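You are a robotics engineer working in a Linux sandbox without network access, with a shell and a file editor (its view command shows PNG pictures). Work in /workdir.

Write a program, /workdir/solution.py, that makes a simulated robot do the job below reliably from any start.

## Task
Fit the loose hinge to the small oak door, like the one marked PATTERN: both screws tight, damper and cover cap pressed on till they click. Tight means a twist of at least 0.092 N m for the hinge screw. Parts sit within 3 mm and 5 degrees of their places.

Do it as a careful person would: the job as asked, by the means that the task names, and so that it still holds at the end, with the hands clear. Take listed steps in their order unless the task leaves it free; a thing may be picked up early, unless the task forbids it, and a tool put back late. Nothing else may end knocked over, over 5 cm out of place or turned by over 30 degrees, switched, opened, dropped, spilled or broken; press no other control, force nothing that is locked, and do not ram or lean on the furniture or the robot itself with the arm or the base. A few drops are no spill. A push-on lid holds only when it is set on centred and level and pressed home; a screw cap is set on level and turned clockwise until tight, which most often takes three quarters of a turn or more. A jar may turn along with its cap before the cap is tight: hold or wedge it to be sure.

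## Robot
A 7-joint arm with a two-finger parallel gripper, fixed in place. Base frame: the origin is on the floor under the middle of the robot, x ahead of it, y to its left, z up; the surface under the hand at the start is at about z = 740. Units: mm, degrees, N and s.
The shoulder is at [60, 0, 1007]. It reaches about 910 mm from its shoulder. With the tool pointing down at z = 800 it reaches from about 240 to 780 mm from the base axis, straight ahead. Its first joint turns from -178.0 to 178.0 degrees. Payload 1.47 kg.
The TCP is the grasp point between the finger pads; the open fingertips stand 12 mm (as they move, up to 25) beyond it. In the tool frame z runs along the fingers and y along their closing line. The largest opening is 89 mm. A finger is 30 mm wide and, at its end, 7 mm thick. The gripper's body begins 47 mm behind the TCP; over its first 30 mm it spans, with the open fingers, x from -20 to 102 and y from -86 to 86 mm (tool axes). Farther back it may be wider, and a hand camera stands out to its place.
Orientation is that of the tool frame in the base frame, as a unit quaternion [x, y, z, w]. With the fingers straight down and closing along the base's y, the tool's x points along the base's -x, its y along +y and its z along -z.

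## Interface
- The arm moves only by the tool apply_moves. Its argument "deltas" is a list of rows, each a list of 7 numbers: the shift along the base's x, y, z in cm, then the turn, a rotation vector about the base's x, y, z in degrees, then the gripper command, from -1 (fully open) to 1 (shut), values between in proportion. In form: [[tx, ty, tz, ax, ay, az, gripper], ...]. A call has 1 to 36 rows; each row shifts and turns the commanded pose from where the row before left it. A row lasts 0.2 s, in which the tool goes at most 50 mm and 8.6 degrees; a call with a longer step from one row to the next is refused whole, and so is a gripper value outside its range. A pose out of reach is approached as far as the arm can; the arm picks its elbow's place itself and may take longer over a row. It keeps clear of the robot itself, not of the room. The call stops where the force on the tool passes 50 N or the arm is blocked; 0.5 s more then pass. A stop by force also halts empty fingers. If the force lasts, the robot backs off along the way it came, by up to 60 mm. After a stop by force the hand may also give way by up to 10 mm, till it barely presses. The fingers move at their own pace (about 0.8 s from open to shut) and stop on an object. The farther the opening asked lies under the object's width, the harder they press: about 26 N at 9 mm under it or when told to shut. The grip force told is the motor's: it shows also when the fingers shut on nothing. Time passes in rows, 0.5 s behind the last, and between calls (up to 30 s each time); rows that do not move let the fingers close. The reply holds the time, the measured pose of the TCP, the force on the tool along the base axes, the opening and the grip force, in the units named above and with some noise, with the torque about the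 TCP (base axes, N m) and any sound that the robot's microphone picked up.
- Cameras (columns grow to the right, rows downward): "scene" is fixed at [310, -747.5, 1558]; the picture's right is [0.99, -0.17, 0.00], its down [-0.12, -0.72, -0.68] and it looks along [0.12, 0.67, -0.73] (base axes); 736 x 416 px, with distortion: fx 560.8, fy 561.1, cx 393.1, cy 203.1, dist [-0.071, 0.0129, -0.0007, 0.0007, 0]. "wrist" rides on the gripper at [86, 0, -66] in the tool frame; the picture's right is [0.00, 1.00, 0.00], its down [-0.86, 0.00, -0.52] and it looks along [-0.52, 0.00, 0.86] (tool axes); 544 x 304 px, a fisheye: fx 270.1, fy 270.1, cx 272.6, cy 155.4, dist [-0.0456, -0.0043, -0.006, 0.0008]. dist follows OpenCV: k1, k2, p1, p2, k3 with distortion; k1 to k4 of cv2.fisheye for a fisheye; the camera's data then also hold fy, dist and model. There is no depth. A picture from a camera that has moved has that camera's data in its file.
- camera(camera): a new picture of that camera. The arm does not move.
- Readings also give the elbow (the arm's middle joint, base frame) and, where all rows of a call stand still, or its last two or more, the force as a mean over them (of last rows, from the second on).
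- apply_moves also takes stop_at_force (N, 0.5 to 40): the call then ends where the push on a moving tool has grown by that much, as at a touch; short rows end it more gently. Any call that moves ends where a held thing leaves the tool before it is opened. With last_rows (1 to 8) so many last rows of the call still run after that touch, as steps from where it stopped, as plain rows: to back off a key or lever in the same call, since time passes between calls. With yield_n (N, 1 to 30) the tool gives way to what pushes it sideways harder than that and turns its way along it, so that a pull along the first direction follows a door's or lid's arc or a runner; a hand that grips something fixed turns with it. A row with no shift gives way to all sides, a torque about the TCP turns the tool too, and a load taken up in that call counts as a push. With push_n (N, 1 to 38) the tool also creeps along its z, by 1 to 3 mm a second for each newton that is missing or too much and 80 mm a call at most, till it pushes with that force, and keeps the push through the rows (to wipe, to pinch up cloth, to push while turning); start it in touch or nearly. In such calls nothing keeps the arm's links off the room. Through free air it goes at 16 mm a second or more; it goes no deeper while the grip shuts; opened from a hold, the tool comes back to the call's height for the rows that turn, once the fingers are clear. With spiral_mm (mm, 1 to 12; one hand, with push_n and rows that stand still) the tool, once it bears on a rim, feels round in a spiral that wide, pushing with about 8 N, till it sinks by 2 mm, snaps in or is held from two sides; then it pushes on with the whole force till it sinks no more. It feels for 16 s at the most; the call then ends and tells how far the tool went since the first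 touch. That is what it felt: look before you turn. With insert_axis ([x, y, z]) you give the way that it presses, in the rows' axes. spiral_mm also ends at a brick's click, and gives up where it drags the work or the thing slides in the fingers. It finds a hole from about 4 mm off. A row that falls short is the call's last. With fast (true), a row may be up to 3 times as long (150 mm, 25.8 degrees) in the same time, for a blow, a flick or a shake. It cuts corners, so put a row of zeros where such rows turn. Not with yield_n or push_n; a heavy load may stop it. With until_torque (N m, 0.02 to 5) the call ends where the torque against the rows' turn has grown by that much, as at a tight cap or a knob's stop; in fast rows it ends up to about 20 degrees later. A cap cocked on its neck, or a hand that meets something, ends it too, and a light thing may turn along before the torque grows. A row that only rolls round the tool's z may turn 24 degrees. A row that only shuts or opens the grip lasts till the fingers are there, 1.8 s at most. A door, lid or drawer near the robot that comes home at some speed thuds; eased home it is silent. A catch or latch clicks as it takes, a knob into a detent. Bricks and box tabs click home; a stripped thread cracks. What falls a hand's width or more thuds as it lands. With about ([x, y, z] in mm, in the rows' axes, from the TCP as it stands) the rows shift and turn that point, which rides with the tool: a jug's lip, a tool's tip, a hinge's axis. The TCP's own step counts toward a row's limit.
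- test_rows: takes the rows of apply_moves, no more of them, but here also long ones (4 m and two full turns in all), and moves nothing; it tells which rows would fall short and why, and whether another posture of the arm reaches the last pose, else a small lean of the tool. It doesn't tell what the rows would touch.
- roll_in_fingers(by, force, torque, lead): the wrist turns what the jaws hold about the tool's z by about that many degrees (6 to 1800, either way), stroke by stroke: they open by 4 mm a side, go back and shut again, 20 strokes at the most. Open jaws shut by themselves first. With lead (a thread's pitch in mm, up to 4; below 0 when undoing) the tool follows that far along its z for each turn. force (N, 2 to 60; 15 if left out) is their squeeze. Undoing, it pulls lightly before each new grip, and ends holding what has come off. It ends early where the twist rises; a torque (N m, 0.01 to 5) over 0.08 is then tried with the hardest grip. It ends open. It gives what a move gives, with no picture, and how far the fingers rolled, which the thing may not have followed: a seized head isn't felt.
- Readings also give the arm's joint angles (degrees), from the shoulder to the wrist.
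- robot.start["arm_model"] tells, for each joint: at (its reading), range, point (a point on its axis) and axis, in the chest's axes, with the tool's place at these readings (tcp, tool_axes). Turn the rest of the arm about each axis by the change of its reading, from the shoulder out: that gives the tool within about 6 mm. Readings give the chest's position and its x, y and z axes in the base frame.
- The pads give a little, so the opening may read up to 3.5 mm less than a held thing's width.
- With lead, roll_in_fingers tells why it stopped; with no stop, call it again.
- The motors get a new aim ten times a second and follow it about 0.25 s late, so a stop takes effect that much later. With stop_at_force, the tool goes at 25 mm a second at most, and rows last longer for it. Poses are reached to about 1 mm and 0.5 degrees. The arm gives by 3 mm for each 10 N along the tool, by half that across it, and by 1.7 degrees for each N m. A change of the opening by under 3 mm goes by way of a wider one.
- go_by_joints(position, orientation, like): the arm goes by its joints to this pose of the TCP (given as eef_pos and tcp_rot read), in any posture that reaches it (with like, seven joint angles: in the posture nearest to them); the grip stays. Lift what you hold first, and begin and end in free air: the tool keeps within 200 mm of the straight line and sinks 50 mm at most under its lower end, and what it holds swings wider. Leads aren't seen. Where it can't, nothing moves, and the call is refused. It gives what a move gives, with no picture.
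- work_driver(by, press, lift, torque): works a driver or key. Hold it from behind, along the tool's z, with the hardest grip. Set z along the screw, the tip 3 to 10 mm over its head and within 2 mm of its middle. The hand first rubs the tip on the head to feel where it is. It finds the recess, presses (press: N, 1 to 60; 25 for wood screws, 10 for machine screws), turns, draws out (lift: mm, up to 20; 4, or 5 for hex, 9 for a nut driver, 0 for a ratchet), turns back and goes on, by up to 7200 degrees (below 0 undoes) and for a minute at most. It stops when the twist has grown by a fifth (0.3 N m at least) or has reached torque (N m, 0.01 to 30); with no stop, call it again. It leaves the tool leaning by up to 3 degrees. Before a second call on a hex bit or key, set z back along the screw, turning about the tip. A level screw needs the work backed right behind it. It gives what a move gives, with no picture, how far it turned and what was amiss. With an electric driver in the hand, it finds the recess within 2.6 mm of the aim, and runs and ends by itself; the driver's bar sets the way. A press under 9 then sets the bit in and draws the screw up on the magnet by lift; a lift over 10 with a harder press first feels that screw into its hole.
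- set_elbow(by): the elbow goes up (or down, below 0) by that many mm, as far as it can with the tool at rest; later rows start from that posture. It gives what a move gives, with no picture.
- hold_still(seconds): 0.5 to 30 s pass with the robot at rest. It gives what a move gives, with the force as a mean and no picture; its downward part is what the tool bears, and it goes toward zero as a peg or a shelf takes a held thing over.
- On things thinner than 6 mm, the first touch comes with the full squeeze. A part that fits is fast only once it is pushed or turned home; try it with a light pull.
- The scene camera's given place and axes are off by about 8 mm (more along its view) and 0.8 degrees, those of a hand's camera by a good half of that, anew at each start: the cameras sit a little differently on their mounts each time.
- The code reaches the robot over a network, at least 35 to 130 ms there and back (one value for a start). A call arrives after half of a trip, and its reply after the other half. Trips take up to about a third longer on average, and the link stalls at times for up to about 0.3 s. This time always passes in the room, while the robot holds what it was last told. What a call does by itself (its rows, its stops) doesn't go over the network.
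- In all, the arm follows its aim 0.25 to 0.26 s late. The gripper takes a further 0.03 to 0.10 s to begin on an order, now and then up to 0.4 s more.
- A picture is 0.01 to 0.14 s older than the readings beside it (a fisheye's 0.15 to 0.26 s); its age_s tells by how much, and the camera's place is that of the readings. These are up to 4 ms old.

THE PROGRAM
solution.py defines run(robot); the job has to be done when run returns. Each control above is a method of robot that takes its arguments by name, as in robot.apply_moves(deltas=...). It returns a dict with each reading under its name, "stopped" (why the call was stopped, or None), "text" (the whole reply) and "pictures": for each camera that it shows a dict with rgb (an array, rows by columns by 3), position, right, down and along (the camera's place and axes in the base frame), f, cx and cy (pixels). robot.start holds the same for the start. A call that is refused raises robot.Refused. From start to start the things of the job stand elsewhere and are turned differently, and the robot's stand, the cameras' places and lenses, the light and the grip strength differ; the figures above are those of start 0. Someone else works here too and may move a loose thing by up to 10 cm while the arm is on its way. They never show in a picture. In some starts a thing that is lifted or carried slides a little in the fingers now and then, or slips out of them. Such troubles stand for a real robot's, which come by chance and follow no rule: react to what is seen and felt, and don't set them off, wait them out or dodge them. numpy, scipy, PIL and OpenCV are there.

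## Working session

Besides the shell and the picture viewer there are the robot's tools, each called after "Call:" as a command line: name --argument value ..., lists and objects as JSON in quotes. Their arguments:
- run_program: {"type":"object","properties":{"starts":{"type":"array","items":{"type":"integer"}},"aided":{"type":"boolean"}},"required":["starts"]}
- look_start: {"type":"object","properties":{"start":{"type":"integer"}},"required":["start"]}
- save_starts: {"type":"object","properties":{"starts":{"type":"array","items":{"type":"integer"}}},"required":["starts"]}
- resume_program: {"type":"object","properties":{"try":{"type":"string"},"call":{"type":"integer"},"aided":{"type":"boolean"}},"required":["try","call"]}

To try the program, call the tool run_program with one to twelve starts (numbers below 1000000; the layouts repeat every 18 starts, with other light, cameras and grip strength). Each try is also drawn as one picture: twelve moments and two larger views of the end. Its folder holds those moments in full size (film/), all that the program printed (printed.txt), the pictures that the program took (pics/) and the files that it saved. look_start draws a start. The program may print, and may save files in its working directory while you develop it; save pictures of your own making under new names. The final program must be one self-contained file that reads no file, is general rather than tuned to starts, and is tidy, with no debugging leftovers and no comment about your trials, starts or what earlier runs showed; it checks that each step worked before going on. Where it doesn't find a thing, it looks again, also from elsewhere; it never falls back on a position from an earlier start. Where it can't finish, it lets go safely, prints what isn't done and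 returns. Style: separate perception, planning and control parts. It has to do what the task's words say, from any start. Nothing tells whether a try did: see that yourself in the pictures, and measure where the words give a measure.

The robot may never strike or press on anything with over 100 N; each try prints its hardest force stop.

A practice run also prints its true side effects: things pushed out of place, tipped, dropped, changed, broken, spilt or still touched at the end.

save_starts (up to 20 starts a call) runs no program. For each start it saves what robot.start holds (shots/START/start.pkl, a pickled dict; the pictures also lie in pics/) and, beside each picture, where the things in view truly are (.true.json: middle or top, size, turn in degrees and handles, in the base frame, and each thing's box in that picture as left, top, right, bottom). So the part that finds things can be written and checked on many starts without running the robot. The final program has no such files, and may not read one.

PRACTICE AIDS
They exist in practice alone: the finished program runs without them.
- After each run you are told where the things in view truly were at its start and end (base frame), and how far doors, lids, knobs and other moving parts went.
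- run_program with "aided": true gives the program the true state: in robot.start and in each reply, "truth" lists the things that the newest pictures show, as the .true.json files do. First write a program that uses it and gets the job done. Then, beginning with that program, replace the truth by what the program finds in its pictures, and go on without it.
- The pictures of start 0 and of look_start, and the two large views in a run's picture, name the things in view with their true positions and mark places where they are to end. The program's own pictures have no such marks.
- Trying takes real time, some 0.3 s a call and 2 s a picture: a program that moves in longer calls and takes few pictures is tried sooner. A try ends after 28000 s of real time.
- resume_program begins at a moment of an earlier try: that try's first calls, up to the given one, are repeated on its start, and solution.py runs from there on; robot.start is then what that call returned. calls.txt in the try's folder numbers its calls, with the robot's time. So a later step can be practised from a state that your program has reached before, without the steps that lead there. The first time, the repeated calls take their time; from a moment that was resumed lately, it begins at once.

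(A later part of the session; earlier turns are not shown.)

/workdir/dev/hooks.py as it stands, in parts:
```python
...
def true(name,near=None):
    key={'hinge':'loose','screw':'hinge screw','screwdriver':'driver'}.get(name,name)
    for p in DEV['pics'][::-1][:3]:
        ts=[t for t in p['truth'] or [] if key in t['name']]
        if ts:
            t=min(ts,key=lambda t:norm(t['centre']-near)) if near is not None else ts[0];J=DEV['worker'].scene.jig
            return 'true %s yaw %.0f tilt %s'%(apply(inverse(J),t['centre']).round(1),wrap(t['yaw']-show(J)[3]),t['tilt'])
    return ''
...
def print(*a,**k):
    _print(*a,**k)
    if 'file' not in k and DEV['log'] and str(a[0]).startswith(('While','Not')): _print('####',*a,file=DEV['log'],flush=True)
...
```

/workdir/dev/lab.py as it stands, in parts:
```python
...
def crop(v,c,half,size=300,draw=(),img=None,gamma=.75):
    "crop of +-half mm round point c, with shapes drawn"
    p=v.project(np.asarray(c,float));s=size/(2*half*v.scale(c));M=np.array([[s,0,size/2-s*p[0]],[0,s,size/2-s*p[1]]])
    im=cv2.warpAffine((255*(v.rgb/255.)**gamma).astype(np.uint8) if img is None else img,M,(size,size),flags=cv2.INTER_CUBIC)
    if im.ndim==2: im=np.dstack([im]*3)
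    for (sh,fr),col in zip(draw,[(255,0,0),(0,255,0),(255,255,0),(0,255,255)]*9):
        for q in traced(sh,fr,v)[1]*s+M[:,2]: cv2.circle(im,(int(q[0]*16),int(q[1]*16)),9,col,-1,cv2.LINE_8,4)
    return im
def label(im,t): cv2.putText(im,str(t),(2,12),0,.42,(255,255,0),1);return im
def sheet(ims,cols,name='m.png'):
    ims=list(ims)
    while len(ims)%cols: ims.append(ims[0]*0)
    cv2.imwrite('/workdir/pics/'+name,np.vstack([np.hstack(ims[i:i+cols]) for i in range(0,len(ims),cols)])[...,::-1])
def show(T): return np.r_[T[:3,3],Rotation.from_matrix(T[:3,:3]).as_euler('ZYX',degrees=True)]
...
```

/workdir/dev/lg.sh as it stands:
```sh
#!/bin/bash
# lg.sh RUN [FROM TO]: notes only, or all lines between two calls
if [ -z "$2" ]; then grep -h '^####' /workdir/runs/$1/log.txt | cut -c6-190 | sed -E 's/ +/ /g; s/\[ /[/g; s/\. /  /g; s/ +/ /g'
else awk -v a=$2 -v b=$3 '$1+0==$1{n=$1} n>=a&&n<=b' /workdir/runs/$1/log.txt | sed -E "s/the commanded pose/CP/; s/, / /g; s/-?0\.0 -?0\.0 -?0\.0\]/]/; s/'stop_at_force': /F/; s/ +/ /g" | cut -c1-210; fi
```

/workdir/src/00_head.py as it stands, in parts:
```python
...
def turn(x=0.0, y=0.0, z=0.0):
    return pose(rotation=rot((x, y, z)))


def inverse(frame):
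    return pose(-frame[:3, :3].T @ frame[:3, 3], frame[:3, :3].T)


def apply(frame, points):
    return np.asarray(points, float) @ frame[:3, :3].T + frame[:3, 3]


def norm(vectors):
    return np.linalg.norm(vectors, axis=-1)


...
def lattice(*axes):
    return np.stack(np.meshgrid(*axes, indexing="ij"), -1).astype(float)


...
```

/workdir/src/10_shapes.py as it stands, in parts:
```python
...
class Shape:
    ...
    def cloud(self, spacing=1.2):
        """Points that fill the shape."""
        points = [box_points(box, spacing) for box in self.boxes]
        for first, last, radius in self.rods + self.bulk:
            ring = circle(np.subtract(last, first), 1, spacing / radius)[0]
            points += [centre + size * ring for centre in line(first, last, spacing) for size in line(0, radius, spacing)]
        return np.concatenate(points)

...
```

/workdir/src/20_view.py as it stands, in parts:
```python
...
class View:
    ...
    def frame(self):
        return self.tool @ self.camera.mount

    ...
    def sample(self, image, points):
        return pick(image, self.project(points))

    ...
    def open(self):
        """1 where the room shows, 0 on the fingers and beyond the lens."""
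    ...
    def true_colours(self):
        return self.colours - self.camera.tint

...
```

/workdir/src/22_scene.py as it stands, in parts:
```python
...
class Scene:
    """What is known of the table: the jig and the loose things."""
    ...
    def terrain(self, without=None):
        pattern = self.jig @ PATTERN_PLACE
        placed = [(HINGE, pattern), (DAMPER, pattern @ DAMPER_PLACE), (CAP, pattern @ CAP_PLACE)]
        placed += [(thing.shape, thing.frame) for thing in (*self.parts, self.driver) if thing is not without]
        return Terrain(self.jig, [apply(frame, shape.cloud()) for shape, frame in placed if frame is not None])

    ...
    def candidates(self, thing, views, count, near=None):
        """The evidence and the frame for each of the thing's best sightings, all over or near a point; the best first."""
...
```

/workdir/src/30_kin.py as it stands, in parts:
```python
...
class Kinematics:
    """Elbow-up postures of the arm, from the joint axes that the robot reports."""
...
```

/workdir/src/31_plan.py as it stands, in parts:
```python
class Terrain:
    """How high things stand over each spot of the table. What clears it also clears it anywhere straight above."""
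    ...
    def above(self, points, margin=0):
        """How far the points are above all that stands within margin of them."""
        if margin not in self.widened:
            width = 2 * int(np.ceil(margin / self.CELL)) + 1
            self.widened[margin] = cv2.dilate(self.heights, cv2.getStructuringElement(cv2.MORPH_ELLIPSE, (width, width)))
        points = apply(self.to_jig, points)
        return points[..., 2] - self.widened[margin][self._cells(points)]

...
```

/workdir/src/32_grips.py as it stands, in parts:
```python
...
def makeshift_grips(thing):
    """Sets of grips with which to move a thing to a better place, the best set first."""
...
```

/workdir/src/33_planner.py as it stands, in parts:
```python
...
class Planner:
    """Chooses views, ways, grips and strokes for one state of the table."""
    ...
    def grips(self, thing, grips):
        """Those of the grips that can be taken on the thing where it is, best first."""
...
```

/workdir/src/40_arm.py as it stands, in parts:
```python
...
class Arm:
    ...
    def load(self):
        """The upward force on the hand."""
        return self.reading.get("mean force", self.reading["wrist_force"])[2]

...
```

```bash
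cd /workdir && python3 - <<'E'
import json,glob,numpy as np
for s in range(18):
    ts=json.load(open(f'shots/{s}/pics/000_scene.true.json'))
    if s==0: print(type(ts), [t['name'] for t in (ts if isinstance(ts,list) else ts['things'])])
    ts=ts if isinstance(ts,list) else ts['things']
    if s==2:
        for t in ts: print({k:v for k,v in t.items() if k in('name','centre','size','yaw')})
E
sed -n '1,200p' runs/029_start2/log.txt | awk '$1>=146 && $1<=170' | cut -c1-200
```

```text
<class 'dict'> ['loose cup hinge', 'hinge screw', 'hinge screw', 'clip-on damper', 'hinge cover cap']
{'name': 'loose cup hinge', 'centre': [690.0, 367.0, 762.0], 'size': [64.0, 107.0, 33.0], 'yaw': -65.0}
{'name': 'hinge screw', 'centre': [442.0, 134.0, 748.0], 'size': [9.0, 9.0, 17.0], 'yaw': -41.0}
{'name': 'hinge screw', 'centre': [716.0, -67.0, 743.0], 'size': [9.0, 9.0, 17.0], 'yaw': -15.0}
{'name': 'clip-on damper', 'centre': [480.0, 366.0, 750.0], 'size': [24.0, 44.0, 21.0], 'yaw': -15.0}
{'name': 'hinge cover cap', 'centre': [556.0, 391.0, 746.0], 'size': [24.0, 34.0, 13.0], 'yaw': -169.0}
{'name': 'orange cross screwdriver', 'centre': [639.0, -105.0, 833.0], 'size': [29.0, 29.0, 174.0], 'yaw': 0.0}
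{'name': 'yellow plug', 'centre': [696.0, -71.0, 746.0], 'size': [13.0, 13.0, 46.0], 'yaw': 155.0}
{'name': 'red plug', 'centre': [613.0, -250.0, 746.0], 'size': [13.0, 13.0, 46.0], 'yaw': -135.0}
{'name': 'red link lead', 'centre': [555.0, -362.0, 743.0]}
146 278.1 apply 2 [0.0, 0.0, 15.0, -0.0, 0.0, 0.0]  -> [6.1, 23.9, 76.2] hd 80 F [0.9, 0.6, 0.3] Mz -0.01 gap 15.3 q [6, 26, -1, 108, 1, 46, -75] 
147 279.0 apply 1 [0.0, 0.0, 25.0, 0.0, 0.0, 0.0]  -> [4.8, 23.4, 101.1] hd 80 F [-0.4, -0.6, 0.2] Mz 0.01 gap 15.3 q [6, 24, -1, 107, 1, 49, -75] 
148 280.6 go_by 1 [0, 0, 0, 0, 0, 0]  -> [-149.7, 381.5, 124.2] hd 124 F [0.7, 0.0, 0.3] Mz 0.01 gap 15.3 q [48, 22, 0, 108, -8, 46, -71] 
149 282.0 apply 1 [0.0, 0.0, 0.0, 0.0, 0.0, 0.0]  -> [-149.9, 381.6, 124.2] hd 124 F [0.29, 0.2, 0.03] Mz 0.01 gap 88.9 q [48, 22, 0, 108, -8, 46, -71] 
150 282.8 apply 1 [0.0, 0.0, 0.0, 0.0, 0.0, 0.0]  -> [-149.9, 381.6, 124.1] hd 124 F [0.09, -0.13, 0.27] Mz 0.01 gap 88.9 q [48, 22, 0, 108, -8, 46, -71] 
152 285.0 go_by 1 [0, 0, 0, 0, 0, 0]  -> [-94.0, 382.9, 123.9] hd 42 F [0.0, 0.9, -1.2] Mz -0.02 gap 88.9 q [42, 36, 1, 82, 0, 67, 0] 
153 285.8 apply 1 [0.0, 0.0, 0.0, 0.0, 0.0, 0.0]  -> [-94.2, 383.4, 124.2] hd 42 F [-0.16, 0.15, 0.1] Mz 0.01 gap 88.9 q [42, 36, 1, 82, 0, 67, 0] 
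155 287.8 go_by 1 [0, 0, 0, 0, 0, 0]  -> [-149.2, 332.6, 193.1] hd 42 F [0.5, -0.4, 0.3] Mz 0.02 gap 88.9 q [41, -1, 1, 137, 0, 13, 0] 
156 288.5 apply 1 [0.0, 0.0, 0.0, 0.0, 0.0, 0.0]  -> [-149.4, 332.5, 193.3] hd 42 F [-0.28, 0.43, -0.06] Mz -0.01 gap 88.9 q [41, -1, 1, 137, 0, 12, 0] 
158 291.4 apply 3 [0.0, 0.0, 0.0, 0.0, 0.0, 0.0]  -> [-149.4, 332.5, 193.3] hd 42 F [-0.09, 0.1, -0.18] Mz -0.02 gap 88.9 q [41, -1, 1, 137, 0, 12, 0] 
159 292.4 apply 2 [0.0, 0.0, 15.0, 0.0, 0.0, 0.0]  -> [-149.2, 333.2, 207.8] hd 42 F [-0.8, 0.3, 0.0] Mz 0.02 gap 88.9 q [41, -2, 1, 136, 0, 15, 0] 
160 294.7 go_by 1 [0, 0, 0, 0, 0, 0]  -> [-148.5, 381.6, 124.0] hd 124 F [-0.2, -1.4, -0.2] Mz -0.02 gap 88.9 q [47, 22, 0, 108, -8, 46, -71] 
161 295.5 apply 1 [0.0, 0.0, 0.0, 0.0, 0.0, 0.0]  -> [-148.5, 381.5, 124.3] hd 124 F [0.05, -0.2, 0.01] Mz 0.01 gap 88.9 q [47, 22, 0, 108, -8, 46, -71] 
163 297.8 go_by 1 [0, 0, 0, 0, 0, 0]  -> [-93.3, 382.7, 124.2] hd 42 F [-0.5, -0.3, -0.7] Mz -0.03 gap 88.9 q [42, 36, 0, 82, 0, 67, 0] 
164 298.5 apply 1 [0.0, 0.0, 0.0, 0.0, 0.0, 0.0]  -> [-93.3, 382.6, 124.2] hd 42 F [-0.12, -0.2, -0.14] Mz 0.04 gap 88.9 q [42, 36, 0, 82, 0, 67, 0] 
166 300.5 go_by 1 [0, 0, 0, 0, 0, 0]  -> [-148.9, 332.8, 193.1] hd 42 F [-0.1, -0.8, -1.0] Mz 0.0 gap 88.9 q [41, -1, 1, 137, 1, 12, -1] 
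167 301.3 apply 1 [0.0, 0.0, 0.0, 0.0, 0.0, 0.0]  -> [-148.7, 332.6, 193.5] hd 42 F [-0.1, 0.21, -0.06] Mz -0.02 gap 88.9 q [41, -1, 1, 137, 1, 12, -1] 
169 303.7 go_by 1 [0, 0, 0, 0, 0, 0]  -> [-82.9, 308.3, 159.7] hd -39 F [-1.1, 0.1, 0.3] Mz 0.03 gap 88.9 q [35, 19, -1, 104, 8, 52, 68] 
170 304.5 apply 1 [0.0, 0.0, 0.0, 0.0, 0.0, 0.0]  -> [-82.8, 308.3, 159.9] hd -40 F [-0.21, -0.15, 0.12] Mz 0.04 gap 88.9 q [35, 19, -1, 104, 8, 52, 69] 
```

View /workdir/runs/029_start2/film.png

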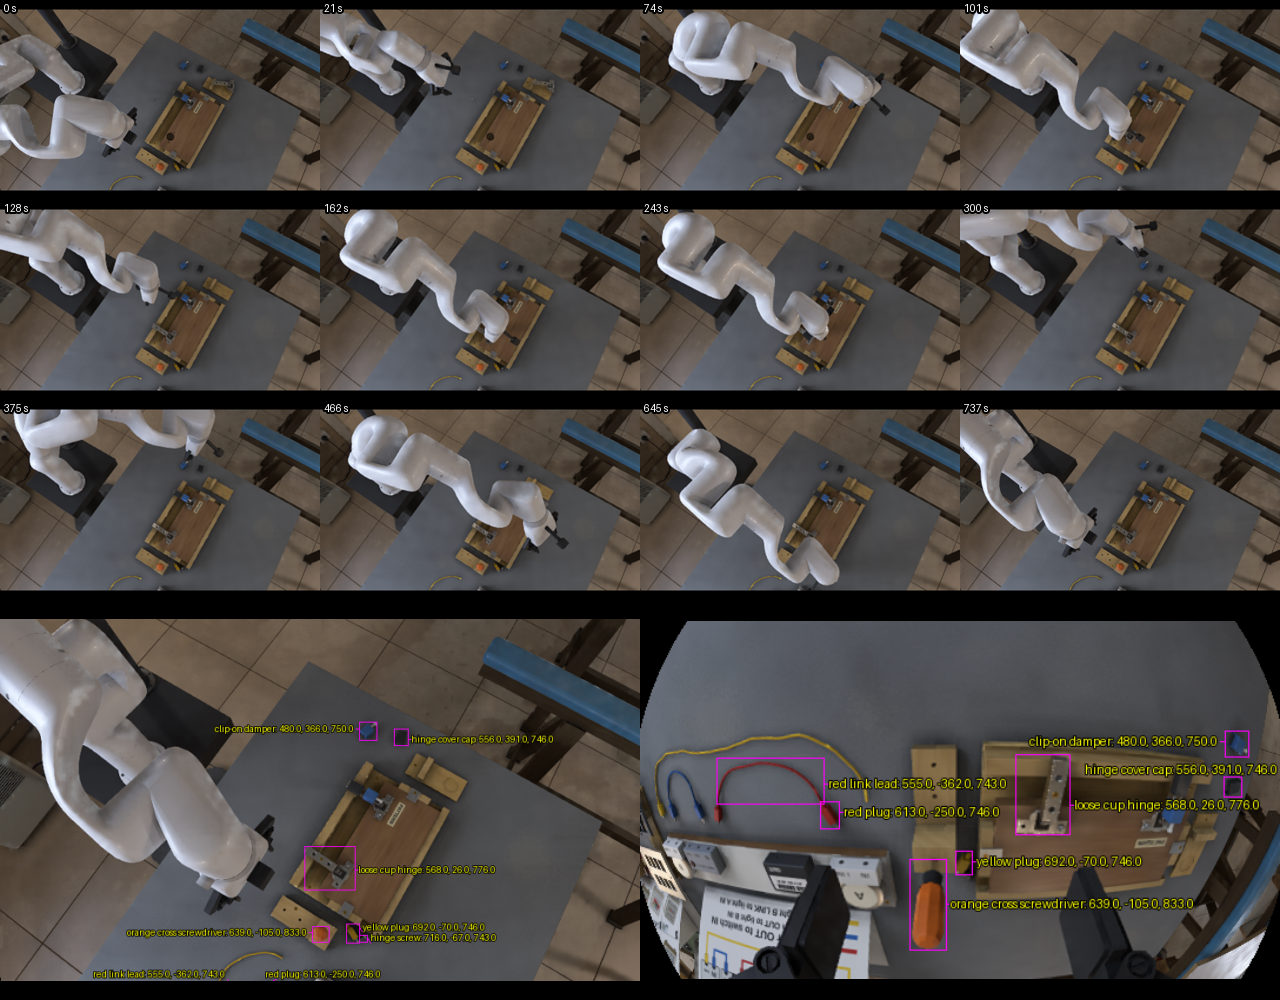

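Call:
save_starts --starts '[20,38,56]'

```text
shots/20: start.pkl, pics/000_scene.true.json, pics/000_wrist.true.json
shots/38: start.pkl, pics/000_scene.true.json, pics/000_wrist.true.json
shots/56: start.pkl, pics/000_scene.true.json, pics/000_wrist.true.json
```

```bash
cd /workdir && cat > /tmp/a.py <<'E'
exec(open('dev/lab.py').read())
import json
for s in (2,20,38,56):
    ts=json.load(open(f'shots/{s}/pics/000_scene.true.json'))['things']
    print(s,[(t['name'],t['centre'],t.get('yaw')) for t in ts if 'plug' in t['name'] or 'hinge screw' in t['name']])
V,jig=load('runs/029_start2')
ims=[]
c=apply(jig,(100,-92,4))
for v in V:
    if 370<v.p['call']<390: ims.append(label(crop(v,c,60,320),v.p['call']))
c=apply(jig,(-120,360,8))
for v in V:
    if 146<v.p['call']<162: ims.append(label(crop(v,c,50,320,[(DAMPER,v.p['frames'][1])]),v.p['call']))
sheet(ims,4)
for d in sorted(glob.glob('runs/02[0-9]_start*')):
    try: V,jig=load(d)
    except Exception as e: continue
    o={}
    for v in V[:14]:
        for t in v.truth or []:
            if 'plug' in t['name'] or 'hinge screw' in t['name']: o[(t['name'],*apply(inverse(jig),t['centre']).round().astype(int).tolist())]=1
    if d[5:8] in('029','025','024','023','022'): print(d,[k for k in sorted(o) if k[2]>-260])
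E
python3 /tmp/a.py
```

```text
2 [('hinge screw', [442.0, 134.0, 748.0], -41.0), ('hinge screw', [716.0, -67.0, 743.0], -15.0), ('yellow plug', [696.0, -71.0, 746.0], 155.0), ('red plug', [613.0, -250.0, 746.0], -135.0)]
20 [('hinge screw', [716.0, -67.0, 743.0], -15.0)]
38 [('hinge screw', [716.0, -67.0, 743.0], -15.0)]
56 [('hinge screw', [442.0, 134.0, 748.0], -41.0), ('hinge screw', [716.0, -67.0, 743.0], -15.0)]
runs/022_start0 [('hinge screw', -162, 77, 8), ('hinge screw', -152, -1, 8), ('yellow plug', 8, -215, 6)]
runs/023_start0 [('hinge screw', -162, 77, 8), ('hinge screw', -152, -1, 8), ('hinge screw', 5, -23, 53), ('hinge screw', 6, 24, 76), ('hinge screw', 6, 25, 29), ('yellow plug', 8, -215, 6)]
runs/024_start0 [('hinge screw', -169, 85, 3), ('hinge screw', 6, 25, 29), ('hinge screw', 7, 25, 28), ('yellow plug', 8, -215, 6)]
runs/025_start1 [('hinge screw', -154, -160, 8), ('hinge screw', -118, -8, 8), ('yellow plug', 7, -216, 6)]
runs/025_start13 [('hinge screw', -150, -151, 8), ('hinge screw', -123, 149, 8), ('yellow plug', 8, -216, 6)]
runs/029_start0 [('hinge screw', -162, 77, 8), ('hinge screw', -152, -1, 8), ('yellow plug', 8, -215, 6)]
runs/029_start10 [('hinge screw', -159, 20, 8), ('hinge screw', 83, -142, 8), ('yellow plug', 8, -216, 6)]
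runs/029_start11 [('hinge screw', -154, -190, 8), ('hinge screw', -44, -191, 8), ('yellow plug', 7, -216, 6)]
runs/029_start12 [('hinge screw', -157, -64, 8), ('hinge screw', 68, -181, 8), ('yellow plug', 8, -216, 6)]
runs/029_start2 [('hinge screw', -163, 109, 8), ('hinge screw', 112, -92, 3), ('yellow plug', 92, -96, 6)]
runs/029_start3 [('hinge screw', -211, -48, 8), ('hinge screw', -144, 33, 8), ('yellow plug', 7, -216, 6)]
runs/029_start4 [('hinge screw', -149, -214, 8), ('hinge screw', -124, 8, 8), ('yellow plug', 8, -216, 6)]
runs/029_start5 [('hinge screw', -135, -236, 8), ('hinge screw', -102, -207, 8), ('yellow plug', 8, -216, 6)]
runs/029_start6 [('hinge screw', -148, -139, 8), ('hinge screw', 56, -237, 8), ('yellow plug', 8, -216, 6)]
runs/029_start7 [('hinge screw', -123, -74, 8), ('hinge screw', 141, -119, 8), ('yellow plug', 8, -216, 6)]
runs/029_start8 [('hinge screw', -178, -206, 8), ('hinge screw', -167, 94, 8), ('yellow plug', 8, -216, 6)]
runs/029_start9 [('hinge screw', -164, 79, 8), ('hinge screw', -112, -179, 8), ('yellow plug', 8, -216, 6)]
```

View /workdir/pics/m.png

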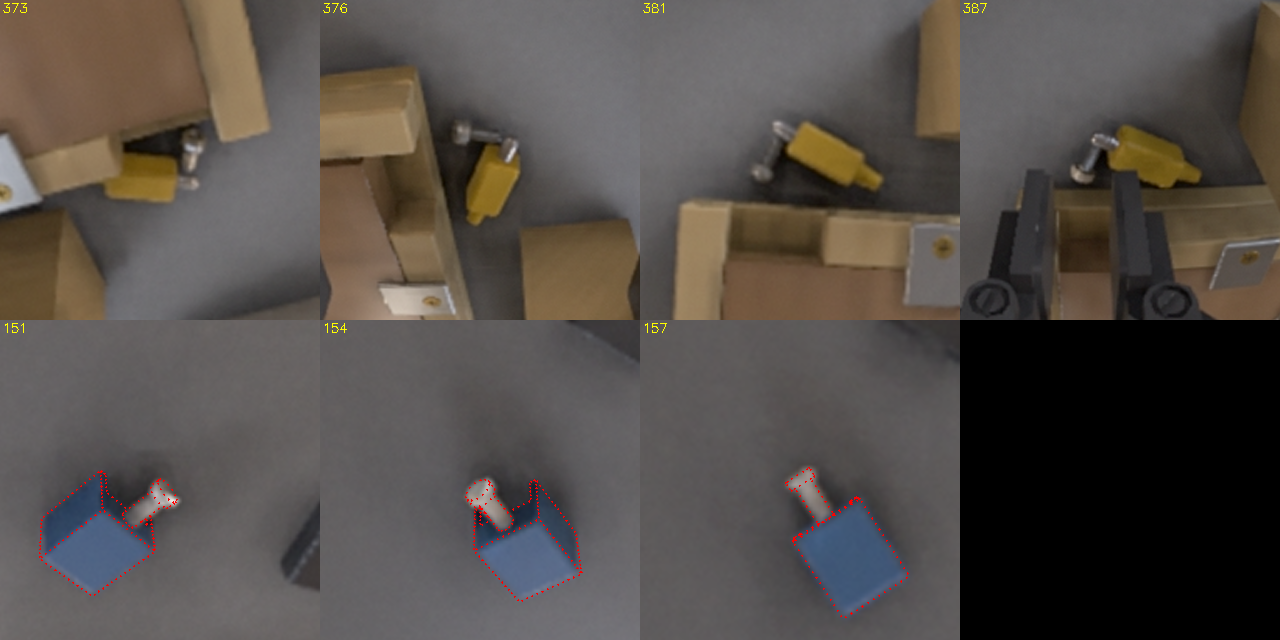

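```bash
cd /workdir && cat > /tmp/a.py <<'E'
exec(open('dev/lab.py').read())
V,jig=load('runs/029_start2')
kin=Kinematics(pickle.load(open('shots/2/start.pkl','rb')))
sc=Scene(jig)
ims=[]
for calls in ((346,358),(370,382),(466,478)):
    vs=[v for v in V if calls[0]<v.p['call']<calls[1]]
    th=sc.screws[1]
    th.frame=sc.candidates(th,vs,2,apply(jig,(112,-92,4)))[0][1]
    P=lattice(np.arange(60,150,1.),np.arange(-130,-60,1.),np.arange(1,15,2.))
    W=apply(jig,P)
    sat=np.min([v.sample(norm(v.true_colours[...,1:]),W) for v in vs],0)
    H=((sat>0.75)*P[...,2]).max(2)
    T0=sc.terrain(); B=-T0.above(apply(jig,P[:,:,0]*[1,1,0]))
    im=np.dstack([H*18,np.clip(B*8,0,255),sat.max(2)*100]).astype(np.uint8)
    ims.append(cv2.resize(im,None,fx=6,fy=6,interpolation=0))
    cl=W[sat>0.75]
    T=Terrain(jig,[cl,apply(sc.driver.frame,DRIVER.cloud())]);pl=Planner(kin,T)
    for gs in makeshift_grips(th):
        g=list(pl.grips(th,gs));print(len(gs),len(g),[(show(inverse(jig)@th.frame@x.hold@turn(x=180)).round(),x.width,x.spare) for x in g[:3]])
sheet(ims,3)
E
python3 /tmp/a.py
```

```text
2 0 []
936 0 []
2340 0 []
2 0 []
936 0 []
2340 0 []
2 0 []
936 0 []
2340 0 []
```

View /workdir/pics/m.png

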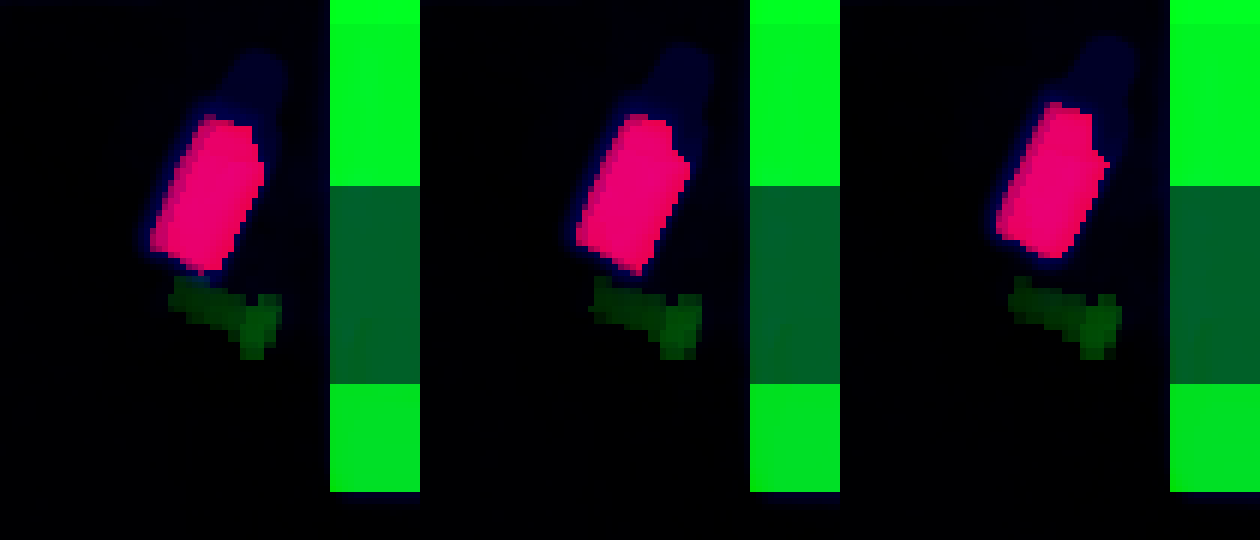

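```bash
cd /workdir && dev/lg.sh 029_start5 | sed -n 1,40p | cut -c1-150; dev/lg.sh 029_start4 | sed -n 1,32p | cut -c1-150
```

```text
[46] == seat the hinge clock 65.8 real 146
[57] examine hinge at [-38 303 14.] 2.09 [91.1 -5.4 -0.1] mid [-37.8 302.5 14.4] true [-37.9 301.2 13.7] yaw 1 tilt 5
[57] grip hinge (array([-42., 0., 31., 0., 0., -0.]), 18, 16, 0)
[61] shows hinge True 1.22 mid [-37.8 302.5 14.4] true [-37.9 301.2 13.7] yaw 1 tilt 5
[67] shows hinge True 1.13 mid [-35 0.3 57.9] true [-35.6 0.7 57.7] yaw -90 tilt 0
[69] lower hinge -0.1 [0.11 -0.48] 
[82] examine hinge at [-36 -1 36.] 1.87 [0.1 0 -0.1] mid [-35.6 -0.2 36.4] true [-36.4 -0 35.7] yaw -90 tilt 0
[83] == set the first screw clock 117.2 real 189
[94] examine screw at [-102 -207 8.] 2.23 [-39 0 0.] mid [-102.1 -207.5 8.3] true [-102 -207.2 7.7] yaw -146 tilt 0
[94] grip screw (array([0., 0., 19., 0., 0., -0.]), 9, 12, 0)
[98] shows screw True 0.58 mid [-102.1 -207.5 8.3] true [-102 -207.2 7.7] yaw -146 tilt 0
[105] shows screw True 0.31 mid [7 24.3 53 ] true [6.8 23.3 54.7] yaw -23 tilt 1
[107] lower screw -0.7 [0.26 -0.16] 
[110] bites True
[113] finger pitch 0 stroke 90
[131] proud 3.8
[143] proud -0.5
[143] == set the second screw clock 281.5 real 295
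[155] examine screw at [-135 -237 8.] 2.05 [-45 0 0.] mid [-135.1 -236.5 8.3] true [-135.3 -236.2 7.7] yaw 115 tilt 0
[155] grip screw (array([0., 0., 19., 0., 0., -0.]), 9, 12, 0)
[159] shows screw True 0.61 mid [-135.1 -236.5 8.3] true [-135.3 -236.2 7.7] yaw 115 tilt 0
[166] shows screw True 0.49 mid [6.9 -24.1 52.7] true [6.1 -24 52.7] yaw 166 tilt 2
[168] lower screw 2.7 [-0.55 0.28] 
[170] lower screw 2.9 [-0.25 0.3 ] 
[173] lower screw 2.6 [0.24 -0.23] 
[176] lower screw 0.2 [-0.02 0.5 ] 
[179] bites True
[182] finger pitch 0 stroke 60
[206] proud 4.9
While trying to set the second screw: it slipped out of the fingers.
[224] finger pitch 0 stroke 60
While trying to set the second screw: it slipped out of the fingers.
[238] finger pitch 0 stroke 60
While trying to set the second screw: it slipped out of the fingers.
[247] finger pitch 0 stroke 60
While trying to set the second screw: it slipped out of the fingers.
[257] finger pitch 0 stroke 60
While trying to set the second screw: it slipped out of the fingers.
[265] finger pitch 0 stroke 60
While trying to set the second screw: it slipped out of the fingers.
[46] == seat the hinge clock 69.8 real 169
[59] examine hinge at [-36 248 15.] 2.13 [81.5 -5 0.1] mid [-35.3 247.9 14.5] true [-35.3 247.2 14.1] yaw -9 tilt 5
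[59] grip hinge None
[59] grip hinge None
[59] grip hinge (array([-40.7, -5.8, 43.2, -150.8, 32 , 3.3]), 18, 16, 94)
While trying to seat the hinge: the fingers did not get down to the hinge.
[81] examine hinge at [-35 248 15.] 1.99 [82.4 -5.4 -0.2] mid [-34.5 248.2 14.3] true [-34.3 247.2 14.1] yaw -8 tilt 5
[81] grip hinge None
[81] grip hinge None
[81] grip hinge (array([-40.7, -5.8, 43.2, 29.2, -32 , -3.3]), 18, 16, 94)
[85] shows hinge True 1.26 mid [-34.5 248.2 14.3] true [-34.3 247.2 14.1] yaw -8 tilt 5
While trying to seat the hinge: it slipped out of the fingers.
[103] examine hinge at [-32 249 17.] 1.89 [92 -5.1 -0 ] mid [-35.7 249.6 14.4] true [-35.3 249.2 14.1] yaw 2 tilt 5
[103] grip hinge None
[103] grip hinge None
[103] grip hinge (array([-36.7, -5.8, 35.6, -154.8, 14.1, -6.6]), 18, 8, 70)
[107] shows hinge True 0.68 mid [-35.7 249.6 14.4] true [-35.3 249.2 14.1] yaw 2 tilt 5
While trying to seat the hinge: the fingers did not get down to the hinge.
[124] examine hinge at [-36 250 14.] 1.97 [92 -5.4 -0 ] mid [-35.6 249.3 14.2] true [-35.3 248.2 14.1] yaw 2 tilt 5
[124] grip hinge None
[124] grip hinge None
[124] grip hinge (array([-36.7, -5.8, 35.6, 25.2, -14.1, 6.6]), 18, 8, 70)
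[130] shows hinge True 1.27 mid [-35.6 249.3 14.2] true [-35.3 248.2 14.1] yaw 2 tilt 5
While trying to seat the hinge: the fingers did not get down to the hinge.
[147] examine hinge at [-36 249 14.] 2.04 [91.9 -5.1 0.3] mid [-35 248.9 14.2] true [-35.3 248.2 14.1] yaw 2 tilt 5
[147] grip hinge None
[147] grip hinge (array([-28.4, -0 , 40.6, 180 , -42 , 0 ]), 18, 8, 66)
[153] shows hinge True 1.23 mid [-35 248.9 14.2] true [-35.3 248.2 14.1] yaw 2 tilt 5
[162] lower hinge -0.7 [0.2 0.57] 
[174] examine hinge at [-91 354 11.] 1.95 [177.4 -14.7 0.2] mid [-91.4 353.9 10.8] true [-90.4 354.2 11.1] yaw 87 tilt 14
[174] grip hinge (array([-42., 0., 31., 180., 0., 0.]), 18, 16, 0)
[179] shows hinge True 1.00 mid [-91.4 353.9 10.8] true [-90.4 354.2 11.1] yaw 87 tilt 14
```

```bash
cd /workdir && dev/lg.sh 029_start5 180 222 | sed -E 's/ q \[.*\] ?/ /' | cut -c1-150; dev/lg.sh 029_start4 59 92 | grep -v go_by | cut -c1-170; cat > /tmp/a.py <<'E'
exec(open('dev/lab.py').read())
V,jig=load('runs/029_start4')
ims=[]
c=apply(jig,(-35,248,15))
for v in V:
    if 48<v.p['call']<66: ims.append(label(crop(v,c,75,400,[(JIG,jig)]),v.p['call']))
V,jig=load('runs/029_start5')
c=apply(jig,(-10,-10,33))
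for v in V:
    if 70<v.p['call']<83 or v.p['call']==166: ims.append(label(crop(v,c,65,400,[(JIG,jig)]),v.p['call']))
sheet(ims,4)
E
python3 /tmp/a.py
```

```text
180 334.9 apply 1 [0.0 0.0 0.0 ] -> [5.6 -23.5 63.8] hd -56 F [-0.2 0.42 -0.32] Mz 0.01 gap 16.6 
181 335.9 apply 2 [0.0 0.1 14.0 ] -> [4.9 -23.1 78.6] hd -56 F [0.3 -0.4 -1.0] Mz 0.0 gap 16.6 
182 337.2 apply 1 [0.0 0.0 0.0 ] -> [4.8 -23.1 78.3] hd -56 F [-0.07 -0.07 -0.12] Mz 0.0 gap 14.8 
#### [182] finger pitch 0 stroke 60
183 338.5 apply 2 [0.0 0.0 49.0 ] -> [4.8 -21.5 128.0] hd -56 F [0.6 0.5 -0.6] Mz 0.01 gap 14.8 
184 340.5 go_by 1 [0 0 0 0 0 0] -> [6.2 -23.7 126.7] hd 4 F [0.0 0.6 -0.3] Mz 0.01 gap 14.8 
185 341.5 apply 2 [0.0 0.0 -50.0 ] -> [4.7 -23.6 77.2] hd 4 F [0.3 -0.8 0.4] Mz 0.02 gap 14.8 
186 345.9 apply 13 [0.0 0.0 -9.0 ] -> [5.8 -23.8 67.1] hd 4 F [0.4 0.4 -0.1] Mz -0.01 gap 14.8 
187 350.5 apply 13 [0.0 0.0 -0.3 ] -> [7.3 -23.7 68.6] hd 4 F [0.8 0.5 1.0] Mz 0.03 gap 14.8 
188 354.3 apply 13 [0.0 0.0 -0.3 ] -> [6.9 -25.1 67.4] hd 4 F [-0.3 -0.7 0.0] Mz 0.04 gap 14.8 
189 358.7 apply 13 [0.0 0.0 -0.3 ] -> [5.4 -24.6 66.9] hd 4 F [0.7 -0.7 -0.3] Mz -0.01 gap 14.8 
190 362.7 apply 13 [0.0 0.0 -0.3 ] -> [5.7 -24.4 66.9] hd 4 F [-0.1 -0.5 -1.5] Mz -0.02 gap 14.8 
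191 366.3 apply 13 [0.0 0.0 -0.3 ] -> [5.9 -24.7 66.2] hd 4 F [0.3 0.6 0.7] Mz 0.0 gap 14.8 
192 370.5 apply 13 [0.0 0.0 -0.3 ] -> [6.2 -23.5 65.5] hd 4 F [0.4 -0.4 -0.9] Mz 0.02 gap 14.8 
193 374.2 apply 13 [0.0 0.0 -0.3 ] -> [5.8 -24.6 65.3] hd 4 F [0.2 -0.1 -0.1] Mz 0.01 gap 14.8 
194 378.0 apply 13 [0.0 0.0 -0.3 ] -> [6.1 -24.5 64.5] hd 4 F [0.3 0.0 0.5] Mz 0.02 gap 14.8 
195 381.6 apply 13 [0.0 0.0 -0.3 ] -> [5.1 -26.2 63.6] hd 4 F [0.2 -1.1 -0.2] Mz 0.0 gap 14.8 
196 385.3 apply 13 [0.0 0.0 -0.3 ] -> [5.6 -23.7 64.3] hd 4 F [-0.1 -1.1 -0.6] Mz -0.01 gap 14.8 
197 389.7 apply 13 [0.0 0.0 -0.3 ] -> [6.2 -22.4 63.2] hd 4 F [-0.1 0.4 -0.1] Mz 0.0 gap 14.8 
198 393.3 apply 13 [0.0 0.0 -0.3 ] -> [10.7 -20.1 63.4] hd 4 F [6.8 6.0 -3.0] Mz -0.15 gap 16.0 
199 397.0 apply 13 [0.0 0.0 -0.3 ] -> [10.7 -20.1 62.9] hd 4 F [6.6 6.0 -3.3] Mz -0.17 gap 16.4 
200 400.6 apply 13 [0.0 0.0 -0.3 ] -> [10.8 -20.1 63.1] hd 5 F [4.5 5.8 -0.4] Mz -0.12 gap 16.2 
201 404.7 apply 13 [0.0 0.0 -0.3 ] -> [10.7 -20.4 62.7] hd 4 F [6.5 6.3 -3.2] Mz -0.13 gap 16.2 
202 408.7 apply 13 [0.0 0.0 -0.3 ] -> [10.8 -20.3 62.4] hd 4 F [6.2 7.1 -2.7] Mz -0.13 gap 16.2 
203 413.9 apply 13 [0.0 0.0 -0.3 ] -> [7.0 -23.1 60.9] hd 4 F [-0.1 0.2 -0.4] Mz 0.0 gap 14.8 
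204 415.9 apply 2 [0.0 0.0 14.7 ] -> [6.4 -23.5 75.5] hd 4 F [0.0 -0.2 -0.1] Mz -0.01 gap 3.6 
205 420.7 apply 28 [0.1 -0.3 -17.4 0.1 0.0 -0.1] {F4} -> [6.2 -24.3 66.9] hd 4 F [0.4 0.3 1.5] Mz -0.02 gap 3.2 
206 422.1 apply 2 [0.0 0.0 9.7 ] -> [5.6 -24.3 76.0] hd 4 F [0.4 0.7 0.8] Mz -0.01 gap 15.3 
#### [206] proud 4.9
207 426.5 apply 13 [0.0 0.0 -13.8 ] -> [6.5 -24.6 63.6] hd 4 F [-0.7 -0.5 0.2] Mz -0.03 gap 14.9 
208 430.4 apply 13 [0.0 0.0 -0.3 ] -> [6.5 -24.0 61.7] hd 4 F [-1.1 0.2 0.0] Mz -0.04 gap 14.9 
209 434.0 apply 13 [0.0 0.0 -0.3 ] -> [6.1 -24.3 61.7] hd 4 F [-0.5 0.3 -0.4] Mz 0.0 gap 14.9 
210 437.8 apply 13 [0.0 0.0 -0.3 ] -> [6.3 -24.1 61.4] hd 4 F [-0.3 0.4 -0.4] Mz 0.01 gap 14.9 
211 441.5 apply 13 [0.0 0.0 -0.3 ] -> [6.6 -23.9 61.2] hd 4 F [0.2 -0.4 1.0] Mz 0.0 gap 14.9 
212 445.2 apply 13 [0.0 0.0 -0.3 ] -> [5.2 -24.5 60.6] hd 4 F [0.3 1.1 0.7] Mz 0.0 gap 14.9 
213 449.8 apply 13 [0.0 0.0 -0.3 ] -> [6.3 -22.3 61.4] hd 4 F [-0.3 0.4 0.3] Mz -0.03 gap 14.9 
214 453.6 apply 12 [0.0 0.0 -0.2 ] -> [6.2 -24.4 61.3] hd 4 F [0.5 0.4 0.0] Mz 0.01 gap 14.9 
215 457.0 apply 12 [0.0 0.0 0.0 ] -> [10.7 -20.4 61.6] hd 4 F [4.9 5.7 -2.0] Mz -0.12 gap 15.8 
216 460.6 apply 12 [0.0 0.0 0.0 ] -> [5.1 -24.6 60.4] hd 4 F [0.4 -0.7 -0.5] Mz 0.01 gap 14.6 
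217 464.2 apply 12 [0.0 0.0 0.0 ] -> [10.7 -20.3 61.4] hd 4 F [6.0 5.5 -1.8] Mz -0.12 gap 16.2 
218 468.0 apply 12 [0.0 0.0 0.0 ] -> [5.9 -23.7 61.0] hd 4 F [0.6 -1.1 -0.6] Mz 0.01 gap 14.2 
219 471.8 apply 12 [0.0 0.0 0.0 ] -> [10.8 -19.6 62.5] hd 4 F [3.3 5.5 -0.7] Mz -0.09 gap 15.1 
220 473.7 apply 12 [0.0 0.0 0.0 ] -> [7.6 -23.3 62.7] hd -22 F [-0.6 -1.0 0.0] Mz -0.01 gap 0.0 
#### While trying to set the second screw: it slipped out of the fingers.
221 475.8 apply 3 [0.0 0.0 0.0 ] -> [7.3 -25.7 61.8] hd -22 F [-0.09 0.0 0.0] Mz 0.0 gap 14.6 
222 476.9 apply 1 [0.0 0.0 0.0 ] -> [7.4 -25.6 61.8] hd -22 F [0.04 -0.38 0.03] Mz 0.01 gap 22.8 
60 88.1 apply 1 [0.0 0.0 0.0 ] -> [-74.1 257.9 99.9] hd -14 F [0.34 0.13 0.12] Mz 0.0 gap 34.0 q [-14 6 1 150 3 -7 -2] 
61 89.2 apply 2 [0.0 0.0 59.4 ] -> [-73.6 259.1 159.0] hd -14 F [-0.1 0.1 0.7] Mz 0.0 gap 34.0 q [-14 -5 0 149 0 5 0] 
63 92.8 apply 2 [0.0 0.0 -75.0 ] -> [-33.1 235.1 85.5] hd -70 F [0.4 0.6 0.0] Mz -0.03 gap 34.0 q [-28 39 1 88 28 80 31] 
64 93.6 apply 1 [0.0 0.0 0.0 ] -> [-33.0 235.0 85.8] hd -70 F [0.14 0.04 0.04] Mz 0.0 gap 34.0 q [-28 39 1 88 28 80 31] 
66 96.2 apply 8 [2.6 0.9 -28.9 ] {F6} -> [-30.6 238.8 59.0] hd -69 F [-0.4 0.3 0.4] Mz -0.01 gap 34.0 q [-27 42 1 88 28 77 30] ['stopped in row 8: force ro']
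#### While trying to seat the hinge: the fingers did not get down to the hinge.
67 97.4 apply 3 [0.0 0.0 0.0 ] -> [-30.6 238.7 59.1] hd -70 F [-0.13 0.1 0.06] Mz 0.0 gap 34.0 q [-27 42 1 88 28 77 30] 
68 98.4 apply 1 [0.0 0.0 0.0 ] -> [-30.6 238.7 59.1] hd -70 F [-0.07 -0.32 -0.12] Mz -0.02 gap 41.9 q [-27 42 1 88 28 77 30] 
69 99.4 apply 2 [0.0 0.0 15.0 ] -> [-31.1 237.5 74.9] hd -70 F [0.6 0.6 0.0] Mz 0.01 gap 41.9 q [-27 40 1 88 28 78 31] 
70 100.6 apply 2 [0.0 0.0 50.0 ] -> [-32.2 240.2 125.0] hd -70 F [-0.2 0.1 -0.9] Mz 0.05 gap 41.9 q [-27 35 0 87 28 83 33] 
72 104.2 apply 1 [0.0 0.0 -17.5 ] -> [-37.4 267.8 107.6] hd 68 F [-0.1 0.0 0.6] Mz 0.02 gap 41.9 q [-10 15 0 120 -9 40 -71] 
73 105.7 apply 1 [0.0 0.0 0.0 ] -> [-37.7 267.8 107.2] hd 68 F [-0.01 -0.32 -0.06] Mz 0.02 gap 88.9 q [-10 15 0 120 -9 40 -71] 
74 106.5 apply 1 [0.0 0.0 0.0 ] -> [-37.7 267.8 107.2] hd 68 F [0.21 -0.13 0.08] Mz 0.01 gap 88.9 q [-10 15 0 120 -9 40 -71] 
77 112.5 apply 1 [0.0 0.0 0.0 ] -> [-62.4 260.6 103.8] hd -139 F [0.02 0.02 -0.18] Mz 0.01 gap 88.9 q [-9 8 -3 134 -22 25 146] 
80 117.1 apply 1 [0.0 0.0 0.0 ] -> [56.3 225.2 211.4] hd -14 F [-0.22 0.17 -0.1] Mz 0.02 gap 88.9 q [-15 36 2 69 -1 80 1] 
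#### [81] examine hinge at [-35. 248. 15.] 1.99 [82.4 -5.4 -0.2] mid [-34.5 248.2 14.3] true [-34.3 247.2 14.1] yaw -8 tilt 5
#### [81] grip hinge None
#### [81] grip hinge None
#### [81] grip hinge (array([-40.7 -5.8 43.2 29.2 -32. -3.3]) 18 16 94)
82 123.6 apply 1 [0.0 0.0 0.0 ] -> [56.3 225.1 211.4] hd -14 F [-0.26 0.03 0.06] Mz 0.02 gap 34.2 q [-15 36 2 69 -1 80 1] 
84 128.2 apply 1 [0.0 0.0 0.0 ] -> [-33.1 238.1 84.4] hd 111 F [0.05 0.26 -0.16] Mz 0.02 gap 34.2 q [-30 39 5 88 26 79 -148] 
#### [85] shows hinge True 1.26 mid [-34.5 248.2 14.3] true [-34.3 247.2 14.1] yaw -8 tilt 5
86 130.5 apply 8 [2.8 1.0 -28.9 ] {F6} -> [-29.0 239.1 53.5] hd 111 F [0.3 -0.5 0.8] Mz 0.0 gap 34.2 q [-30 43 5 88 26 76 -149] 
87 133.1 apply 10 [-0.5 -0.1 -5.2 -0.1 -0.1 0.1] {F3} -> [-30.6 238.3 49.4] hd 111 F [-0.8 0.5 -0.3] Mz -0.02 gap 34.2 q [-30 43 5 88 26 76 -150] 
88 134.3 apply 1 [0.0 0.0 0.0 ] -> [-32.2 237.3 50.3] hd 111 F [-4.44 -0.4 2.53] Mz -0.32 gap 24.3 q [-30 42 5 88 26 76 -149] 
89 135.6 apply 3 [0.0 0.0 12.0 ] -> [-33.3 234.8 63.3] hd 111 F [2.5 -2.0 1.6] Mz 0.08 gap 0.0 q [-31 41 5 88 25 77 -149] 
90 137.1 apply 11 [-46.6 107.2 -4.1 4.0 10.5 38.4] -> [-30.8 237.9 62.1] hd 111 F [1.0 -0.2 0.8] Mz 0.02 gap 0.0 q [-30 41 5 88 26 76 -149] ['stopped in row 1: the held t
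#### While trying to seat the hinge: it slipped out of the fingers.
91 138.3 apply 3 [0.0 0.0 0.0 ] -> [-31.1 238.1 61.3] hd 111 F [0.09 0.13 0.01] Mz -0.04 gap 0.0 q [-30 42 5 88 26 76 -149] 
92 139.3 apply 1 [0.0 0.0 0.0 ] -> [-31.1 238.1 61.3] hd 111 F [0.31 -0.06 -0.03] Mz -0.06 gap 8.1 q [-30 42 5 88 26 76 -149] 
```

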